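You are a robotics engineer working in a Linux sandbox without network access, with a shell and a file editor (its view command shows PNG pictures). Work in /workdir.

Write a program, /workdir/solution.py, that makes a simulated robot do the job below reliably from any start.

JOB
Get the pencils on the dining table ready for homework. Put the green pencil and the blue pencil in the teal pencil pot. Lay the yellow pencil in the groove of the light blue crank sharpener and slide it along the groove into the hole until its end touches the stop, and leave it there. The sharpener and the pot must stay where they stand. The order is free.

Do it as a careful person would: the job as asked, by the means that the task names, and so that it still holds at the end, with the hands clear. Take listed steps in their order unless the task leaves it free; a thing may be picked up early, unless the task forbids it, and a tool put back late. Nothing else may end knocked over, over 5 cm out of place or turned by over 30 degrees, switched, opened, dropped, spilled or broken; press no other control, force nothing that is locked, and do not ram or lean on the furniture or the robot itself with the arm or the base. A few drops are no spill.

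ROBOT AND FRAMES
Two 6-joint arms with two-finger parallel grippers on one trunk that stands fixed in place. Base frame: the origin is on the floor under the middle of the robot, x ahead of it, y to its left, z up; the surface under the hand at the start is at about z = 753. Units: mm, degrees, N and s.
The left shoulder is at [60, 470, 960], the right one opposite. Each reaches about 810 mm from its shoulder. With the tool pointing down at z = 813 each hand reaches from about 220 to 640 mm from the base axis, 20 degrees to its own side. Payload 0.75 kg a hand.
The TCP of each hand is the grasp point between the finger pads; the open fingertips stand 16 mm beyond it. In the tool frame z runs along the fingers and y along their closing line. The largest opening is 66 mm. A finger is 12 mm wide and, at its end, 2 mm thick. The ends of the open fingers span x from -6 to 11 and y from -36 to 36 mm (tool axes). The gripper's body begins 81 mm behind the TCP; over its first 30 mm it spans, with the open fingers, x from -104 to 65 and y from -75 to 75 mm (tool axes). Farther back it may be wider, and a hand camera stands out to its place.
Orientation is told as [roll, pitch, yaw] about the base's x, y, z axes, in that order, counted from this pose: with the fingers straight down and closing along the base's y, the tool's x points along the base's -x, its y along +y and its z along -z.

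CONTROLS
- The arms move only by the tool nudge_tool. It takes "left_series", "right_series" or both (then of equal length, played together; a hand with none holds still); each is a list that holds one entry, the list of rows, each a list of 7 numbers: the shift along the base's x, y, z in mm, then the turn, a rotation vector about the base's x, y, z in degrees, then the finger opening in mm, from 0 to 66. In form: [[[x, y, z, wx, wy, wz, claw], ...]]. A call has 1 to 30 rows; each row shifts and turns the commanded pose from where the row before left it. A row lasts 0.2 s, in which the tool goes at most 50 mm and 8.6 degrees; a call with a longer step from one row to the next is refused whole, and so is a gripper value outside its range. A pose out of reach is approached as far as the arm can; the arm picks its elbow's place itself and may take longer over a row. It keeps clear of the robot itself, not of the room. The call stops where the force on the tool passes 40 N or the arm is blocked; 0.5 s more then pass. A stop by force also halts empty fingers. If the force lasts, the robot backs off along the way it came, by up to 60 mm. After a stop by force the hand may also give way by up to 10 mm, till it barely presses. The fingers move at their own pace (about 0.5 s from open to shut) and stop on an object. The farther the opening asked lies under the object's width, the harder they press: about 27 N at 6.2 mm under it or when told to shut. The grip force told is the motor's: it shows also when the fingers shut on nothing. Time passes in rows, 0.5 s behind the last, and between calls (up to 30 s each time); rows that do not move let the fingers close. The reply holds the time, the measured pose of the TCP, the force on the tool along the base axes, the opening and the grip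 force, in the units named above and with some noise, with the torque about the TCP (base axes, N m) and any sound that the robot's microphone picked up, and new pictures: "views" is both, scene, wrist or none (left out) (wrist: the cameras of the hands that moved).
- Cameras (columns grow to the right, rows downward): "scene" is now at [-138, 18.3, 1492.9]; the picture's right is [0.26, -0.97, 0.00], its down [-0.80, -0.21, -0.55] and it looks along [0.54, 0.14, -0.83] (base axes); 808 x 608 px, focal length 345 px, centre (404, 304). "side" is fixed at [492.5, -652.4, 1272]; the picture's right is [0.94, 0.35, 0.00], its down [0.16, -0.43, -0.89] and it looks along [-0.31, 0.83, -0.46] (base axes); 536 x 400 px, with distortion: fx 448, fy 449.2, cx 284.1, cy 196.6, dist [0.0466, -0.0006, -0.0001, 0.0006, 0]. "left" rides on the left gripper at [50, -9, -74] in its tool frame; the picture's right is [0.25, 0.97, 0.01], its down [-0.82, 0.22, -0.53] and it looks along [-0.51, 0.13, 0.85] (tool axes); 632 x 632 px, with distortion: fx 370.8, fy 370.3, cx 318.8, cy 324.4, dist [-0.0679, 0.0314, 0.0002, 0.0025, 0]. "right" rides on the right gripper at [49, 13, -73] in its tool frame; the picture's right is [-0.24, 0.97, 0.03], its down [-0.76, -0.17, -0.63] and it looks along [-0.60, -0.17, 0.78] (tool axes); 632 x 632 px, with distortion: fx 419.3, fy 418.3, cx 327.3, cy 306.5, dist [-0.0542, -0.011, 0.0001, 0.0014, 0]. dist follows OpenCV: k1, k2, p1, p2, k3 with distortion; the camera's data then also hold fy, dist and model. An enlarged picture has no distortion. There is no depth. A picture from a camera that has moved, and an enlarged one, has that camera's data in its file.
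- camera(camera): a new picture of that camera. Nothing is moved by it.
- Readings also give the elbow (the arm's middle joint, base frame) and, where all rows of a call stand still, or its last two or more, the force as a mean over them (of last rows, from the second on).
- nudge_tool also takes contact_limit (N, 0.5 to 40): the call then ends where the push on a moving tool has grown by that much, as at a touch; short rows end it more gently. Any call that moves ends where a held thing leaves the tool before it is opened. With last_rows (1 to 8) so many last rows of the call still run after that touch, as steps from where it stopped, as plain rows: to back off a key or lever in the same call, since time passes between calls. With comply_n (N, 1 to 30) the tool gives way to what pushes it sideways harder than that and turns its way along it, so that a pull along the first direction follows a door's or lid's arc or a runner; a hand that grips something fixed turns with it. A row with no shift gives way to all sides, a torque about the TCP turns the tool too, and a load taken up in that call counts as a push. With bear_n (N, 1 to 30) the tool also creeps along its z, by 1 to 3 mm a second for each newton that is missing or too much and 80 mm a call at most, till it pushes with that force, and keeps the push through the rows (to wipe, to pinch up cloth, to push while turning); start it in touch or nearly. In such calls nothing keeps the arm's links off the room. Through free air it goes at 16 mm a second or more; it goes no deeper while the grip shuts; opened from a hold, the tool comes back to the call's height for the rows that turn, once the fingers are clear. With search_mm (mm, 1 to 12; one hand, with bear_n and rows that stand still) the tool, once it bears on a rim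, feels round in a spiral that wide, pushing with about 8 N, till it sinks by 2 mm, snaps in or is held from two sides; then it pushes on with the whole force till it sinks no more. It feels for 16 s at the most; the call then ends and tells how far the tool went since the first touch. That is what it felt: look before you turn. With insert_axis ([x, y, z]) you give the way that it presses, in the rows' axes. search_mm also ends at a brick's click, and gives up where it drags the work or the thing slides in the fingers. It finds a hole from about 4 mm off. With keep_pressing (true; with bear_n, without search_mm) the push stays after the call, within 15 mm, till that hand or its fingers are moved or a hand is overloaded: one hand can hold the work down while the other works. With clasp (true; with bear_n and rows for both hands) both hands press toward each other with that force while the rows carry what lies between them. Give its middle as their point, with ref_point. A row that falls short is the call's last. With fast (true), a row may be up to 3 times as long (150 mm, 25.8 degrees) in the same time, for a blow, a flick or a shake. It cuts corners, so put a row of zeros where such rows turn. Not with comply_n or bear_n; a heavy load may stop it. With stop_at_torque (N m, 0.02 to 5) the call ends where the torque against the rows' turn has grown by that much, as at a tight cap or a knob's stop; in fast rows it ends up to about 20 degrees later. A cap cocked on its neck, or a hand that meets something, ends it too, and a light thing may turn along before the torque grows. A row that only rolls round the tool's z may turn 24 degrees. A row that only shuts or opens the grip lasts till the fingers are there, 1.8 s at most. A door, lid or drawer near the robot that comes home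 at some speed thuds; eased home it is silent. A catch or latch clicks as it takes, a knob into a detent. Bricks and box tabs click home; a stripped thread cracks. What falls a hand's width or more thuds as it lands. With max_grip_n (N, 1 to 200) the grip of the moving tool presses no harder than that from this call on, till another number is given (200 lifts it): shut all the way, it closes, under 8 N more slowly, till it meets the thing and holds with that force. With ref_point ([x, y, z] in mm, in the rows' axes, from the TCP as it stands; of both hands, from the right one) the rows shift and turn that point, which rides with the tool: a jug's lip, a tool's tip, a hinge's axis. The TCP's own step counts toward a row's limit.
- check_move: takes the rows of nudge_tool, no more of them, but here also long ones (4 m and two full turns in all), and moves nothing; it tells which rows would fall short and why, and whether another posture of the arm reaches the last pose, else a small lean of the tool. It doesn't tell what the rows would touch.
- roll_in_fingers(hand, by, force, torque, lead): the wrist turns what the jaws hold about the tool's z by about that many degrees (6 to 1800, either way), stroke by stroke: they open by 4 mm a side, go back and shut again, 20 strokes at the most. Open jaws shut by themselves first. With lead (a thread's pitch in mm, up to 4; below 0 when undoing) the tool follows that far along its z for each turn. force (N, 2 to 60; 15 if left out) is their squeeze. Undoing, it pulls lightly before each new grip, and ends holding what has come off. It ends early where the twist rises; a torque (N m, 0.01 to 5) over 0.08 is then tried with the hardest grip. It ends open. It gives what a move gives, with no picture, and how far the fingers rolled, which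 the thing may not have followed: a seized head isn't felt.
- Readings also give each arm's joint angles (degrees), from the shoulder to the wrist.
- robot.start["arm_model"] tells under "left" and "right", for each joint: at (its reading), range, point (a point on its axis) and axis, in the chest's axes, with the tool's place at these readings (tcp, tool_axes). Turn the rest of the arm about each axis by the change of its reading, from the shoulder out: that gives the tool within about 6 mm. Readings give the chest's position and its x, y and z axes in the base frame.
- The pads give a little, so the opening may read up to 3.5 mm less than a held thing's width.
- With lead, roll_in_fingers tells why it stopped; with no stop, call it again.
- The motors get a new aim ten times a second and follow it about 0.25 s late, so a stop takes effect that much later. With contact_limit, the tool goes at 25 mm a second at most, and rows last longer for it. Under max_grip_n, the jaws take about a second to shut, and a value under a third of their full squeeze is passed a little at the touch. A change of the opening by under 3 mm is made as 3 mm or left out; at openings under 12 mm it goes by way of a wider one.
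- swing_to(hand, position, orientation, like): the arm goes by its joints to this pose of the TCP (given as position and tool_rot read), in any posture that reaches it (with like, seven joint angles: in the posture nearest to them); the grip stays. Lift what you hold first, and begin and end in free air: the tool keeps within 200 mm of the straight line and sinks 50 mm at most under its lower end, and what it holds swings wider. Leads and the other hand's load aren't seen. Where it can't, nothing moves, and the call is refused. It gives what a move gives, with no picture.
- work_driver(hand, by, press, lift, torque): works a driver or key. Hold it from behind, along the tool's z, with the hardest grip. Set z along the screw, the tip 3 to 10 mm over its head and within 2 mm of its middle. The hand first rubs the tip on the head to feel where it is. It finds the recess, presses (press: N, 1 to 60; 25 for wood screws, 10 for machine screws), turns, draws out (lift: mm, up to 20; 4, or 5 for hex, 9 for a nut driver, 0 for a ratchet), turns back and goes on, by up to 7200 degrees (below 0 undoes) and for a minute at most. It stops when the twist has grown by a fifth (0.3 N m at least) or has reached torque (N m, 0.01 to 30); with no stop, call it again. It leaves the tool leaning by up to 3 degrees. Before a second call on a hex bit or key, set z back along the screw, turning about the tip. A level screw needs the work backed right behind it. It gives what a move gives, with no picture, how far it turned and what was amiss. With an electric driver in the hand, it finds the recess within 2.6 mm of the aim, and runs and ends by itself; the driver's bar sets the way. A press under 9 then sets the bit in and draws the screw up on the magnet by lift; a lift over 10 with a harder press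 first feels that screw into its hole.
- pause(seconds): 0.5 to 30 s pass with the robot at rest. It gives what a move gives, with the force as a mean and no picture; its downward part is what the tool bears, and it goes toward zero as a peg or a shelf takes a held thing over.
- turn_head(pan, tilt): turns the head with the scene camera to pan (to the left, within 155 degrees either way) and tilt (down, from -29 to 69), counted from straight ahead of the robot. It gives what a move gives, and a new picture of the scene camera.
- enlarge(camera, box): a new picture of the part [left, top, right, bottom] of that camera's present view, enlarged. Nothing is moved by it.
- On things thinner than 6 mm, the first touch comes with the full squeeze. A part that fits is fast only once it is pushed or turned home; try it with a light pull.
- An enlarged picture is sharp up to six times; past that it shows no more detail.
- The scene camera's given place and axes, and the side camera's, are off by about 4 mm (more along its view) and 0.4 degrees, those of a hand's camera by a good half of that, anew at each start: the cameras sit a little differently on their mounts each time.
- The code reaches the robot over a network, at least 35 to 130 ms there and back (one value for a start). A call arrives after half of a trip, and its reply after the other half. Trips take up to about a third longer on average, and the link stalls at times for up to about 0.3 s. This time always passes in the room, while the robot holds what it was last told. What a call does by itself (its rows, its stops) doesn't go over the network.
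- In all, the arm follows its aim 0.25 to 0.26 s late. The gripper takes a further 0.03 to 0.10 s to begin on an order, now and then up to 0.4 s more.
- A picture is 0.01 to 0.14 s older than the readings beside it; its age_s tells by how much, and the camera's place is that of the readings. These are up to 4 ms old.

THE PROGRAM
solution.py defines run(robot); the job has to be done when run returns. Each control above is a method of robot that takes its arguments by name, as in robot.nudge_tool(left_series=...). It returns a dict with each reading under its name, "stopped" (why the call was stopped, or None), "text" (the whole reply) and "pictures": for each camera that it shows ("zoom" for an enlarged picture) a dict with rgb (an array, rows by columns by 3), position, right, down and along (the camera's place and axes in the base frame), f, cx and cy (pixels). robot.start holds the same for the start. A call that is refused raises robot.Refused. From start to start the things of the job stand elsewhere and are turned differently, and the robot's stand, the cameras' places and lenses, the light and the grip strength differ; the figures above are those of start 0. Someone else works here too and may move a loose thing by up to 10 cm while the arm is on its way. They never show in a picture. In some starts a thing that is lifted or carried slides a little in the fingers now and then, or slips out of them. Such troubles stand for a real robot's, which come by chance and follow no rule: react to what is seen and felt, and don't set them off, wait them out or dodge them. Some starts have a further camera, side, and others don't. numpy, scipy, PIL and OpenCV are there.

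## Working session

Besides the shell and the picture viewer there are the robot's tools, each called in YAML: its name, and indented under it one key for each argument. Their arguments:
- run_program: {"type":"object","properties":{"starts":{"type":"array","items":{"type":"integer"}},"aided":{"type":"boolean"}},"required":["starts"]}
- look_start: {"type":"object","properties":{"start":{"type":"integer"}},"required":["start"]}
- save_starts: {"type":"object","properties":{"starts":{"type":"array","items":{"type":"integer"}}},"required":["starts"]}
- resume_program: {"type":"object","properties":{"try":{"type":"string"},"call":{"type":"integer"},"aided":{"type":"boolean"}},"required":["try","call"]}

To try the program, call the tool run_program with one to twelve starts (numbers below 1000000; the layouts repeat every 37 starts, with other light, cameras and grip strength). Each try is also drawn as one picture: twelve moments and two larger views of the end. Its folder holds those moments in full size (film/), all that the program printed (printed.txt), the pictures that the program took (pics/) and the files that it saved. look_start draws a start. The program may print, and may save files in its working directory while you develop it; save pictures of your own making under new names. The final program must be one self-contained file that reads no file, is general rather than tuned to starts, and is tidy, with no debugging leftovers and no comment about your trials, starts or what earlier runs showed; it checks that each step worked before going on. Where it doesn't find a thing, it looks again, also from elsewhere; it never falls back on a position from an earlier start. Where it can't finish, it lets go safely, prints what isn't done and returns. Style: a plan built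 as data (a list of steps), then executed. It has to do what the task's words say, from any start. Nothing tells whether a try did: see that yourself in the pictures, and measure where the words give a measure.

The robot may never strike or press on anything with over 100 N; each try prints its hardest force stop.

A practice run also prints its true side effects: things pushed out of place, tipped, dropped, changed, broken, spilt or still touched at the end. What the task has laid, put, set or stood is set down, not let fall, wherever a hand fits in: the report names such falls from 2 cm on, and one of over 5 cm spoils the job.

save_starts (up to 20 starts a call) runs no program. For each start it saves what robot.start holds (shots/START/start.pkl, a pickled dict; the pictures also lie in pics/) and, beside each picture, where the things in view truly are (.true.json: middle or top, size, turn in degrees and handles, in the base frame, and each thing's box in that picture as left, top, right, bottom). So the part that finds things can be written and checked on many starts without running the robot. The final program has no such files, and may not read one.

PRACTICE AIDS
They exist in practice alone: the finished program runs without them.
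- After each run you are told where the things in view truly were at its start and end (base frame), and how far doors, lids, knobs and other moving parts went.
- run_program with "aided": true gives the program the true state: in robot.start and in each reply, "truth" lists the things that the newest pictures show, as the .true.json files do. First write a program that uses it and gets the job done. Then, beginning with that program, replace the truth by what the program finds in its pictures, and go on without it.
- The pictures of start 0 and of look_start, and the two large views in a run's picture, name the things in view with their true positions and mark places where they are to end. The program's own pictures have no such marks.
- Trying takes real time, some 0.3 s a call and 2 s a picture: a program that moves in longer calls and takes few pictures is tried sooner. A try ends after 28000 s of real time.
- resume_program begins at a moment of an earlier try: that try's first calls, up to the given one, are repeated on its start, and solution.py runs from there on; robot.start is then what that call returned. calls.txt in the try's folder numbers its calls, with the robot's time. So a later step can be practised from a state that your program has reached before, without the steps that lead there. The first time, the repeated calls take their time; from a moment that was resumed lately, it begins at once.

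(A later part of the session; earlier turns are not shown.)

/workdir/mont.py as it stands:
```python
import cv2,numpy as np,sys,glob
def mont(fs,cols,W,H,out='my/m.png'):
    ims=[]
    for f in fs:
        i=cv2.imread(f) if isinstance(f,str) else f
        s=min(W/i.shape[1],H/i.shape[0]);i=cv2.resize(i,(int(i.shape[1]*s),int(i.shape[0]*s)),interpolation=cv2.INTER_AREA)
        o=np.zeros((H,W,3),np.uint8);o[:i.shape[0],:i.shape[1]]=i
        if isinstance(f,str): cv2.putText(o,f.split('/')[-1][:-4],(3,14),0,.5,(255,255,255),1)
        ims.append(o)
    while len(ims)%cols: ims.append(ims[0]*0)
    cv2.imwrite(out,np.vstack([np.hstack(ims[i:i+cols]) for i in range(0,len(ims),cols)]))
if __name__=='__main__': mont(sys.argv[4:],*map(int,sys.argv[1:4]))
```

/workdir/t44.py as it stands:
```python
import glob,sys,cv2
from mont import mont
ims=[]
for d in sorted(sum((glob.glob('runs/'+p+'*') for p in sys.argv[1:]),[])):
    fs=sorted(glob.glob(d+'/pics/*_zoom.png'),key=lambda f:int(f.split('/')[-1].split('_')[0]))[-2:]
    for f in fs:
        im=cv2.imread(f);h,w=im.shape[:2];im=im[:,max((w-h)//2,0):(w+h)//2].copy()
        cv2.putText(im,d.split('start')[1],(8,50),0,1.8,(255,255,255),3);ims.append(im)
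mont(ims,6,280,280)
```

View /workdir/my/m.png

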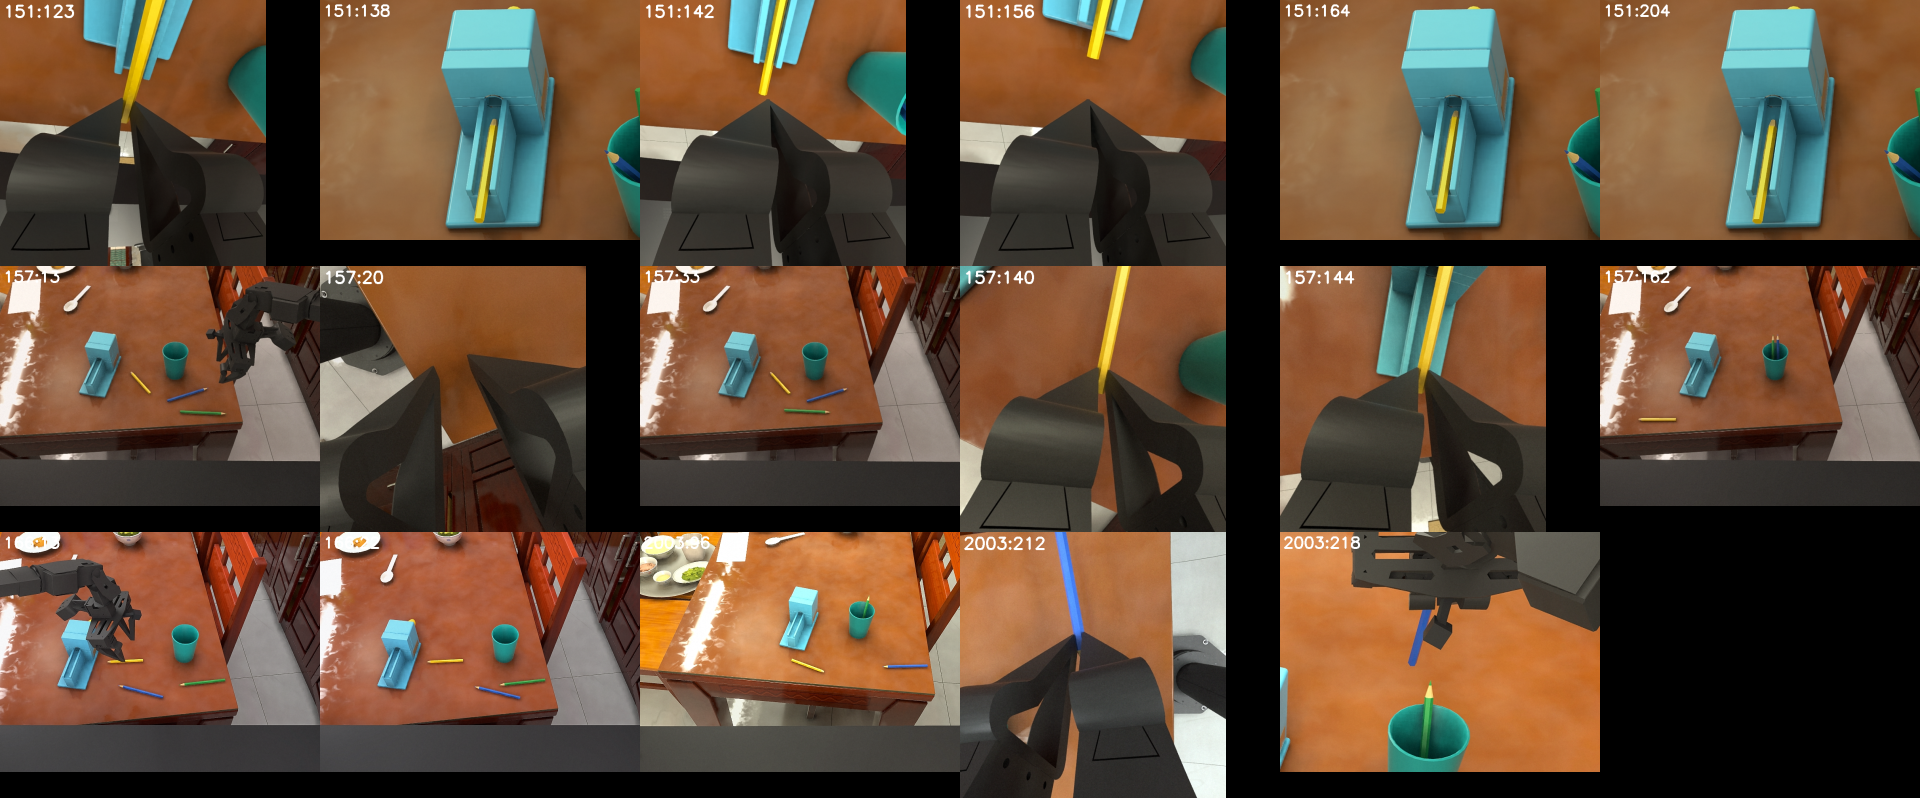

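run_program:
  starts: [186,187,192,193,195,198,201,205,208,212,217,221]

```text
start 186: the program ran to its end; ended at 341 s after 198 calls; force stops 0; side effects: none; picture: runs/039_start186/film.png
truly, at the start (base frame, mm): coloured pencil middle [430.0, -181.0, 744.0], turned -90.0 degrees; pencil pot middle [499.0, -79.0, 788.0], turned -85.0 degrees; coloured pencil middle [383.0, -141.0, 744.0], turned -67.0 degrees; pencil middle [469.0, -16.0, 744.0], turned 168.0 degrees; sharpener bore top [466.0, 137.0, 790.0], turned -101.0 degrees; crank pencil sharpener middle [487.0, 133.0, 790.0], turned -101.0 degrees; sharpener crank middle [591.0, 114.0, 781.0], turned to -0.0 degrees (shut 0.0, open 360.0)
truly, at the end (base frame, mm): coloured pencil middle [510.0, -91.0, 805.0], turned 175.0 degrees; pencil pot middle [499.0, -79.0, 788.0], turned -85.0 degrees; coloured pencil middle [502.0, -67.0, 806.0], turned 86.0 degrees; pencil middle [465.0, 136.0, 794.0], turned -11.0 degrees; sharpener bore top [467.0, 137.0, 790.0], turned -101.0 degrees
truly, parts that move: sharpener crank turns from 0 (shut) to 360 (open) degrees: -0 at the start, -0 to -0 on the way, 0 at the end
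put the green pencil in the pot
  the green pencil is not where it was
put the blue pencil in the pot
put the green pencil in the pot
lay the yellow pencil in the groove
lay the yellow pencil in the groove
slide the yellow pencil to the stop
All done.

start 187: the program ran to its end; ended at 230 s after 150 calls; force stops 0; side effects: none; picture: runs/039_start187/film.png
truly, at the start (base frame, mm): coloured pencil middle [387.0, -180.0, 754.0], turned -174.0 degrees; pencil pot middle [433.0, -21.0, 798.0], turned 35.0 degrees; coloured pencil middle [289.0, -10.0, 754.0], turned 82.0 degrees; pencil middle [302.0, 125.0, 754.0], turned -8.0 degrees; sharpener bore top [439.0, 143.0, 800.0], turned -73.0 degrees; crank pencil sharpener middle [459.0, 150.0, 800.0], turned -73.0 degrees; sharpener crank middle [560.0, 181.0, 790.0], turned to -0.0 degrees (shut 0.0, open 360.0)
truly, at the end (base frame, mm): coloured pencil middle [425.0, -8.0, 815.0], turned 86.0 degrees; pencil pot middle [434.0, -21.0, 798.0], turned 35.0 degrees; coloured pencil middle [446.0, -19.0, 814.0], turned -16.0 degrees; pencil middle [437.0, 143.0, 804.0], turned 17.0 degrees; sharpener bore top [439.0, 143.0, 800.0], turned -73.0 degrees
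truly, parts that move: sharpener crank turns from 0 (shut) to 360 (open) degrees: -0 at the start, -0 to -0 on the way, 0 at the end
put the blue pencil in the pot
put the green pencil in the pot
lay the yellow pencil in the groove
slide the yellow pencil to the stop
All done.

start 192: the program ran to its end; ended at 243 s after 154 calls; force stops 0; side effects: none; picture: runs/039_start192/film.png
truly, at the start (base frame, mm): coloured pencil middle [451.0, -170.0, 746.0], turned 74.0 degrees; pencil pot middle [542.0, -9.0, 790.0], turned -88.0 degrees; coloured pencil middle [365.0, -102.0, 746.0], turned 115.0 degrees; pencil middle [460.0, 64.0, 746.0], turned 108.0 degrees; sharpener bore top [485.0, 188.0, 792.0], turned -93.0 degrees; crank pencil sharpener middle [506.0, 187.0, 792.0], turned -93.0 degrees
truly, at the end (base frame, mm): coloured pencil middle [544.0, 4.0, 807.0], turned -105.0 degrees; pencil pot middle [542.0, -9.0, 790.0], turned -88.0 degrees; coloured pencil middle [554.0, -2.0, 806.0], turned 67.0 degrees; pencil middle [486.0, 187.0, 796.0], turned -2.0 degrees; sharpener bore top [488.0, 188.0, 792.0], turned -92.0 degrees
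truly, parts that move: sharpener crank turns from 0 (shut) to 360 (open) degrees: -0 at the start, -0 to -0 on the way, 0 at the end
put the blue pencil in the pot
put the green pencil in the pot
lay the yellow pencil in the groove
slide the yellow pencil to the stop
All done.

start 193: the program ran to its end; ended at 258 s after 156 calls; force stops 0; side effects: none; picture: runs/039_start193/film.png
truly, at the start (base frame, mm): coloured pencil middle [345.0, -167.0, 748.0], turned 50.0 degrees; pencil pot middle [472.0, -85.0, 792.0], turned -104.0 degrees; coloured pencil middle [297.0, 2.0, 748.0], turned -93.0 degrees; pencil middle [399.0, -15.0, 748.0], turned -125.0 degrees; sharpener bore top [434.0, 126.0, 795.0], turned -106.0 degrees; crank pencil sharpener middle [455.0, 120.0, 795.0], turned -106.0 degrees; sharpener crank middle [557.0, 91.0, 785.0], turned to -0.0 degrees (shut 0.0, open 360.0)
truly, at the end (base frame, mm): coloured pencil middle [482.0, -86.0, 811.0], turned 164.0 degrees; pencil pot middle [473.0, -85.0, 792.0], turned -104.0 degrees; coloured pencil middle [490.0, -90.0, 811.0], turned -14.0 degrees; pencil middle [433.0, 125.0, 798.0], turned -16.0 degrees; sharpener bore top [435.0, 125.0, 795.0], turned -106.0 degrees
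truly, parts that move: sharpener crank turns from 0 (shut) to 360 (open) degrees: -0 at the start, -0 to -0 on the way, 0 at the end
put the blue pencil in the pot
put the green pencil in the pot
lay the yellow pencil in the groove
slide the yellow pencil to the stop
All done.

start 195: the program ran to its end; ended at 252 s after 160 calls; force stops 0; side effects: none; picture: runs/039_start195/film.png
truly, at the start (base frame, mm): coloured pencil middle [484.0, -212.0, 758.0], turned 33.0 degrees; pencil pot middle [499.0, -124.0, 802.0], turned -150.0 degrees; coloured pencil middle [382.0, -16.0, 758.0], turned 125.0 degrees; pencil middle [369.0, 105.0, 758.0], turned 58.0 degrees; sharpener bore top [499.0, 168.0, 804.0], turned -104.0 degrees; crank pencil sharpener middle [519.0, 163.0, 804.0], turned -104.0 degrees
truly, at the end (base frame, mm): coloured pencil middle [505.0, -134.0, 818.0], turned 150.0 degrees; pencil pot middle [499.0, -124.0, 802.0], turned -150.0 degrees; coloured pencil middle [514.0, -125.0, 820.0], turned -26.0 degrees; pencil middle [497.0, 168.0, 808.0], turned -14.0 degrees; sharpener bore top [500.0, 168.0, 804.0], turned -104.0 degrees
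truly, parts that move: sharpener crank turns from 0 (shut) to 360 (open) degrees: -0 at the start, -0 to -0 on the way, 0 at the end
lay the yellow pencil in the groove
slide the yellow pencil to the stop
put the green pencil in the pot
put the blue pencil in the pot
All done.

start 198: the program ran to its end; ended at 246 s after 153 calls; force stops 0; side effects: none; picture: runs/039_start198/film.png
truly, at the start (base frame, mm): coloured pencil middle [443.0, -116.0, 748.0], turned -36.0 degrees; pencil pot middle [474.0, -13.0, 792.0], turned -119.0 degrees; coloured pencil middle [345.0, -52.0, 748.0], turned -177.0 degrees; pencil middle [452.0, 114.0, 748.0], turned -32.0 degrees; sharpener bore top [452.0, 209.0, 794.0], turned -89.0 degrees; crank pencil sharpener middle [473.0, 209.0, 794.0], turned -89.0 degrees; sharpener crank middle [579.0, 210.0, 785.0], turned to -0.0 degrees (shut 0.0, open 360.0)
truly, at the end (base frame, mm): coloured pencil middle [467.0, 2.0, 810.0], turned -105.0 degrees; pencil pot middle [474.0, -13.0, 792.0], turned -119.0 degrees; coloured pencil middle [487.0, -5.0, 808.0], turned -9.0 degrees; pencil middle [452.0, 211.0, 798.0], turned 1.0 degrees; sharpener bore top [454.0, 209.0, 794.0], turned -89.0 degrees; crank pencil sharpener middle [475.0, 209.0, 794.0], turned -89.0 degrees
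truly, parts that move: sharpener crank turns from 0 (shut) to 360 (open) degrees: -0 at the start, -0 to -0 on the way, -0 at the end
put the blue pencil in the pot
put the green pencil in the pot
lay the yellow pencil in the groove
slide the yellow pencil to the stop
All done.

start 201: the program ran to its end; ended at 256 s after 157 calls; force stops 0; side effects: none; picture: runs/039_start201/film.png
truly, at the start (base frame, mm): coloured pencil middle [396.0, -159.0, 746.0], turned 40.0 degrees; pencil pot middle [420.0, -26.0, 790.0], turned -151.0 degrees; coloured pencil middle [303.0, -195.0, 746.0], turned 64.0 degrees; pencil middle [297.0, 9.0, 746.0], turned 90.0 degrees; sharpener bore top [442.0, 103.0, 792.0], turned -89.0 degrees; crank pencil sharpener middle [464.0, 103.0, 792.0], turned -89.0 degrees
truly, at the end (base frame, mm): coloured pencil middle [406.0, -22.0, 807.0], turned 114.0 degrees; pencil pot middle [420.0, -26.0, 790.0], turned -151.0 degrees; coloured pencil middle [409.0, -12.0, 808.0], turned 101.0 degrees; pencil middle [441.0, 102.0, 796.0], turned 1.0 degrees; sharpener bore top [443.0, 103.0, 792.0], turned -89.0 degrees
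truly, parts that move: sharpener crank turns from 0 (shut) to 360 (open) degrees: -0 at the start, -0 to -0 on the way, -0 at the end
put the blue pencil in the pot
put the green pencil in the pot
lay the yellow pencil in the groove
slide the yellow pencil to the stop
All done.

start 205: the program ran to its end; ended at 332 s after 213 calls; force stops 0; side effects: none; picture: runs/039_start205/film.png
truly, at the start (base frame, mm): coloured pencil middle [558.0, -137.0, 755.0], turned -79.0 degrees; pencil pot middle [488.0, 18.0, 799.0], turned -72.0 degrees; coloured pencil middle [406.0, -105.0, 755.0], turned -82.0 degrees; pencil middle [398.0, 144.0, 755.0], turned 160.0 degrees; sharpener bore top [517.0, 198.0, 802.0], turned -85.0 degrees; crank pencil sharpener middle [538.0, 200.0, 802.0], turned -85.0 degrees; sharpener crank middle [643.0, 208.0, 792.0], turned to -0.0 degrees (shut 0.0, open 360.0)
truly, at the end (base frame, mm): coloured pencil middle [497.0, 32.0, 817.0], turned 10.0 degrees; pencil pot middle [488.0, 18.0, 799.0], turned -72.0 degrees; coloured pencil middle [502.0, 18.0, 816.0], turned 27.0 degrees; pencil middle [516.0, 198.0, 805.0], turned 4.0 degrees; sharpener bore top [518.0, 199.0, 802.0], turned -85.0 degrees
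truly, parts that move: sharpener crank turns from 0 (shut) to 360 (open) degrees: -0 at the start, -0 to -0 on the way, 0 at the end
put the blue pencil in the pot
  the fingers missed the blue pencil
put the blue pencil in the pot
lay the yellow pencil in the groove
slide the yellow pencil to the stop
put the green pencil in the pot
put the green pencil in the pot
All done.

start 208: the program ran to its end; ended at 263 s after 164 calls; force stops 0; side effects: none; picture: runs/039_start208/film.png
truly, at the start (base frame, mm): coloured pencil middle [336.0, -137.0, 751.0], turned 100.0 degrees; pencil pot middle [401.0, -114.0, 795.0], turned -163.0 degrees; coloured pencil middle [255.0, -80.0, 751.0], turned -94.0 degrees; pencil middle [362.0, 24.0, 751.0], turned 0.0 degrees; sharpener bore top [361.0, 152.0, 798.0], turned -93.0 degrees; crank pencil sharpener middle [382.0, 151.0, 798.0], turned -93.0 degrees; sharpener crank middle [488.0, 145.0, 788.0], turned to -0.0 degrees (shut 0.0, open 360.0)
truly, at the end (base frame, mm): coloured pencil middle [404.0, -131.0, 814.0], turned -43.0 degrees; pencil pot middle [401.0, -114.0, 795.0], turned -163.0 degrees; coloured pencil middle [417.0, -123.0, 814.0], turned -20.0 degrees; pencil middle [359.0, 152.0, 801.0], turned -3.0 degrees; sharpener bore top [362.0, 152.0, 798.0], turned -93.0 degrees; crank pencil sharpener middle [383.0, 151.0, 798.0], turned -93.0 degrees
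truly, parts that move: sharpener crank turns from 0 (shut) to 360 (open) degrees: -0 at the start, -0 to -0 on the way, 0 at the end
put the blue pencil in the pot
put the green pencil in the pot
lay the yellow pencil in the groove
slide the yellow pencil to the stop
All done.

start 212: the program ran to its end; ended at 278 s after 173 calls; force stops 0; side effects: none; picture: runs/039_start212/film.png
truly, at the start (base frame, mm): coloured pencil middle [346.0, -174.0, 746.0], turned -72.0 degrees; pencil pot middle [456.0, -42.0, 790.0], turned -102.0 degrees; coloured pencil middle [334.0, -15.0, 746.0], turned -40.0 degrees; pencil middle [357.0, 62.0, 746.0], turned -160.0 degrees; sharpener bore top [429.0, 161.0, 792.0], turned -106.0 degrees; crank pencil sharpener middle [450.0, 155.0, 792.0], turned -106.0 degrees; sharpener crank middle [551.0, 125.0, 783.0], turned to -0.0 degrees (shut 0.0, open 360.0)
truly, at the end (base frame, mm): coloured pencil middle [441.0, -29.0, 808.0], turned 89.0 degrees; pencil pot middle [456.0, -42.0, 790.0], turned -101.0 degrees; coloured pencil middle [467.0, -44.0, 806.0], turned 165.0 degrees; pencil middle [429.0, 161.0, 796.0], turned -16.0 degrees; sharpener bore top [431.0, 161.0, 792.0], turned -106.0 degrees
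truly, parts that move: sharpener crank turns from 0 (shut) to 360 (open) degrees: -0 at the start, -0 to -0 on the way, -0 at the end
put the green pencil in the pot
  the green pencil is not where it was
put the blue pencil in the pot
put the green pencil in the pot
lay the yellow pencil in the groove
slide the yellow pencil to the stop
All done.

start 217: the program ran to its end; ended at 397 s after 235 calls; force stops 0; side effects: none; picture: runs/039_start217/film.png
truly, at the start (base frame, mm): coloured pencil middle [375.0, -220.0, 751.0], turned -100.0 degrees; pencil pot middle [393.0, -74.0, 795.0], turned -135.0 degrees; coloured pencil middle [230.0, -80.0, 751.0], turned -49.0 degrees; pencil middle [247.0, 4.0, 751.0], turned -3.0 degrees; sharpener bore top [383.0, 127.0, 797.0], turned -95.0 degrees; crank pencil sharpener middle [404.0, 125.0, 797.0], turned -95.0 degrees; sharpener crank middle [510.0, 115.0, 788.0], turned to -0.0 degrees (shut 0.0, open 360.0)
truly, at the end (base frame, mm): coloured pencil middle [381.0, -64.0, 812.0], turned 108.0 degrees; pencil pot middle [393.0, -74.0, 795.0], turned -135.0 degrees; coloured pencil middle [394.0, -63.0, 810.0], turned 112.0 degrees; pencil middle [382.0, 127.0, 801.0], turned -5.0 degrees; sharpener bore top [384.0, 127.0, 797.0], turned -95.0 degrees
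truly, parts that move: sharpener crank turns from 0 (shut) to 360 (open) degrees: -0 at the start, -0 to -0 on the way, 0 at the end
put the blue pencil in the pot
  the blue pencil is not where it was
put the blue pencil in the pot
put the green pencil in the pot
put the green pencil in the pot
lay the yellow pencil in the groove
lay the yellow pencil in the groove
slide the yellow pencil to the stop
All done.

start 221: the program ran to its end; ended at 250 s after 152 calls; force stops 0; side effects: none; picture: runs/039_start221/film.png
truly, at the start (base frame, mm): coloured pencil middle [406.0, -175.0, 748.0], turned -131.0 degrees; pencil pot middle [467.0, -42.0, 792.0], turned -87.0 degrees; coloured pencil middle [308.0, 106.0, 748.0], turned -98.0 degrees; pencil middle [387.0, 21.0, 748.0], turned -132.0 degrees; sharpener bore top [445.0, 171.0, 794.0], turned -113.0 degrees; crank pencil sharpener middle [465.0, 162.0, 794.0], turned -113.0 degrees; sharpener crank middle [562.0, 121.0, 785.0], turned to -0.0 degrees (shut 0.0, open 360.0)
truly, at the end (base frame, mm): coloured pencil middle [479.0, -38.0, 807.0], turned -15.0 degrees; pencil pot middle [467.0, -42.0, 792.0], turned -87.0 degrees; coloured pencil middle [472.0, -55.0, 808.0], turned -107.0 degrees; pencil middle [444.0, 171.0, 798.0], turned -23.0 degrees; sharpener bore top [446.0, 170.0, 794.0], turned -113.0 degrees
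truly, parts that move: sharpener crank turns from 0 (shut) to 360 (open) degrees: -0 at the start, -0 to -0 on the way, 0 at the end
put the blue pencil in the pot
put the green pencil in the pot
lay the yellow pencil in the groove
slide the yellow pencil to the stop
All done.
```

```bash
cd /workdir && cmp solution.py my/solution_038.py && echo unchanged; sed -i 's/mont(ims,6,280,280)/mont(ims,8 if len(ims)>24 else 6,*2*[220 if len(ims)>24 else 280])/' t44.py; python3 t44.py 038 039; grep -c -i -E "truth|open\(|pickle|imwrite|start [0-9]|trial|debug|TODO" solution.py
```

```text
unchanged
0
```

View /workdir/my/m.png

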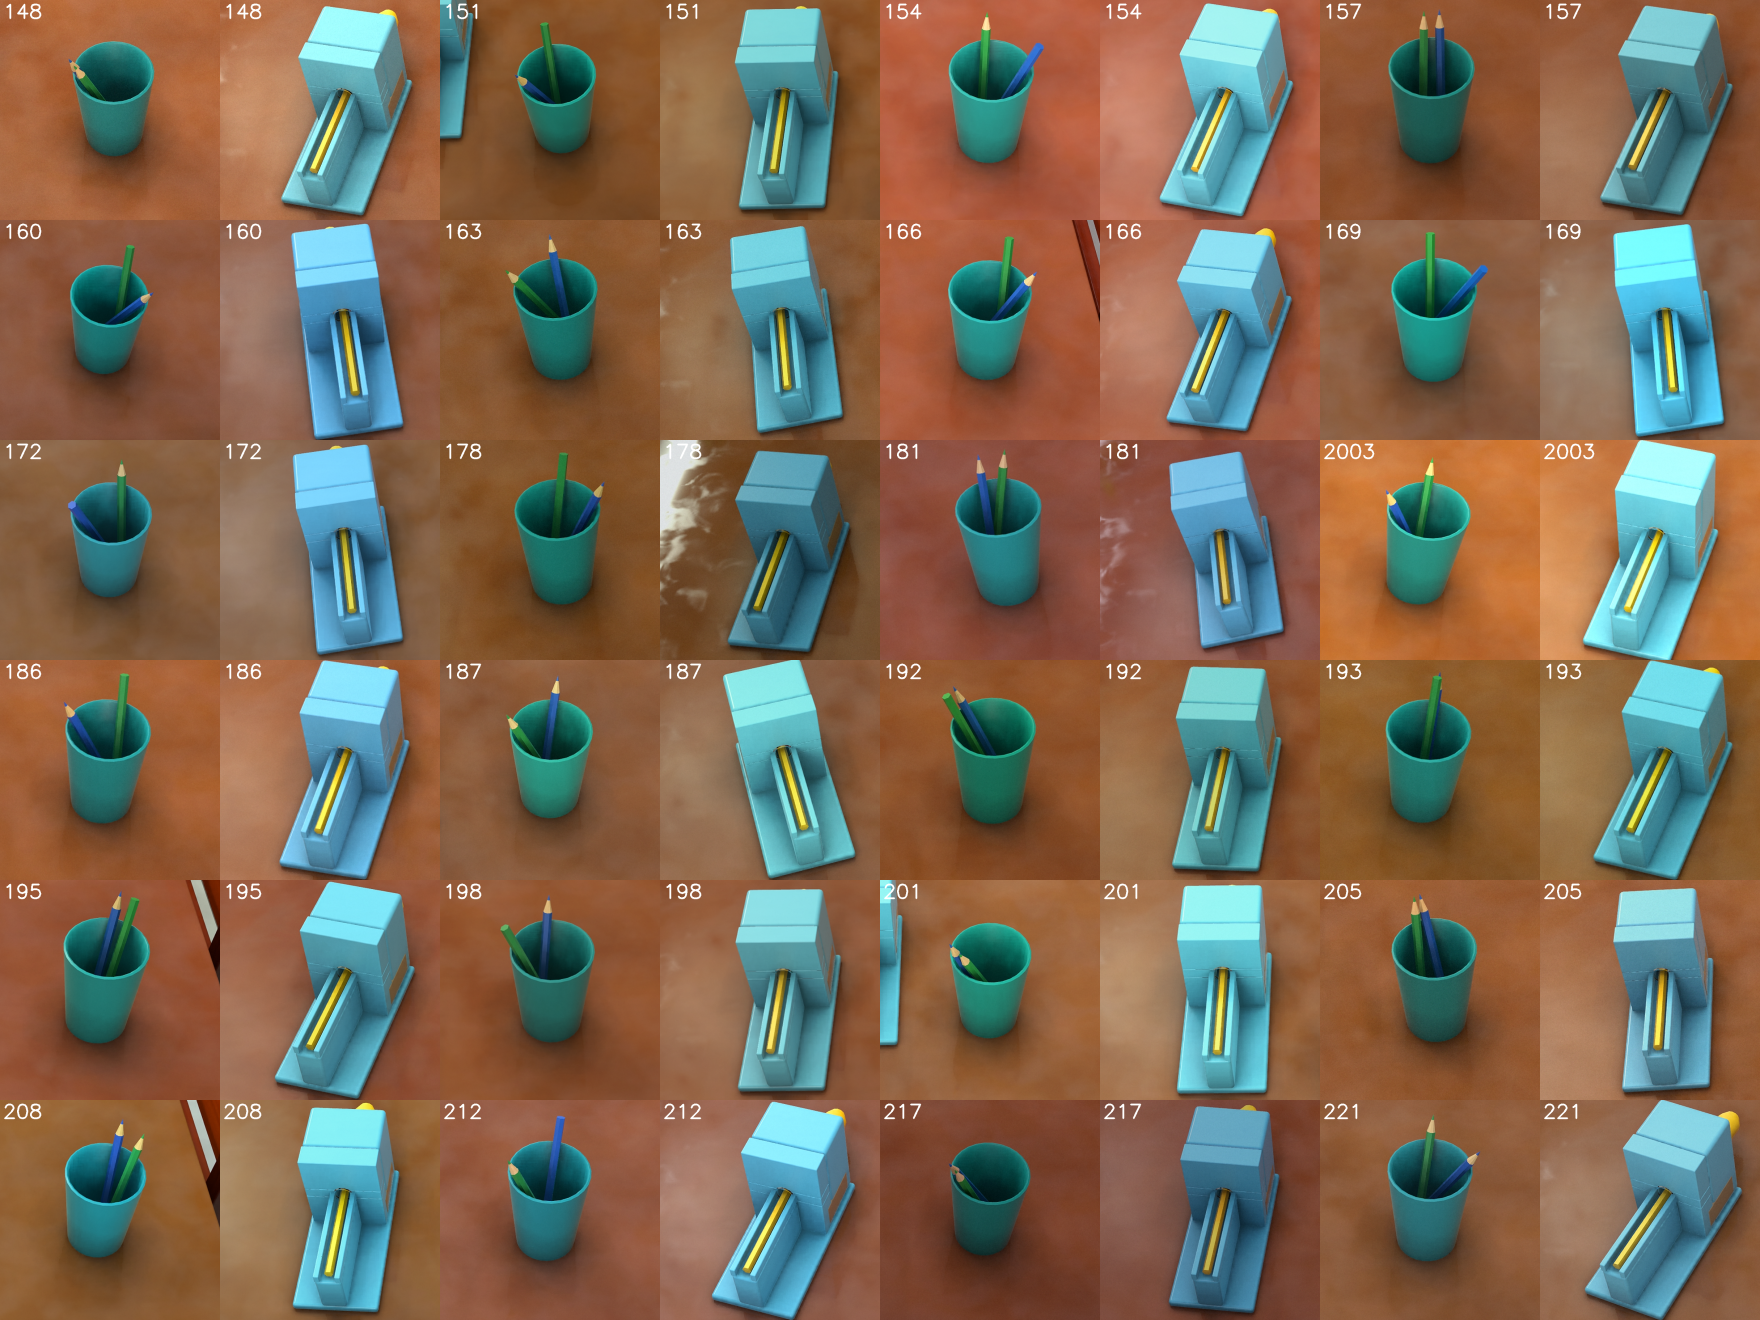

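```bash
cd /workdir && cmp solution.py my/solution_038.py && echo "same as tested build" && python3 -m py_compile solution.py && echo compiles && wc -l solution.py && grep -nE "truth|open\(|imread|imwrite|pickle|np\.load|np\.save" solution.py | head; ls
```

```text
same as tested build
compiles
1807 solution.py
__pycache__
build.sh
core.py
dev
e1.py
e2.py
e3.py
e4.py
e5.py
e6.py
e7.py
e8.py
e9.py
ed.py
kin.py
mc.py
mkresume.py
mont.py
my
off.py
pics
plot.py
probe_lib.py
pv.py
runs
rv.py
shots
solution.py
src
start0
summ.py
t1.py
t10.py
t11.py
t12.py
t13.py
t14.py
t15.py
t16.py
t17.py
t18.py
t19.py
t2.py
t20.py
t21.py
t22.py
t23.py
t24.py
t25.py
t26.py
t27.py
t28.py
t3.py
t30.py
t31.py
t32.py
t33.py
t34.py
t35.py
t36.py
t37.py
t38.py
t39.py
t4.py
t40.py
t41.py
t42.py
t43.py
t44.py
t45.py
t46.py
t47.py
t48.py
t49.py
t5.py
t50.py
t6.py
t60.py
t61.py
t62.py
t63.py
t64.py
t65.py
t7.py
t8.py
t9.py
tc.sh
tr.py
vis0.py
```

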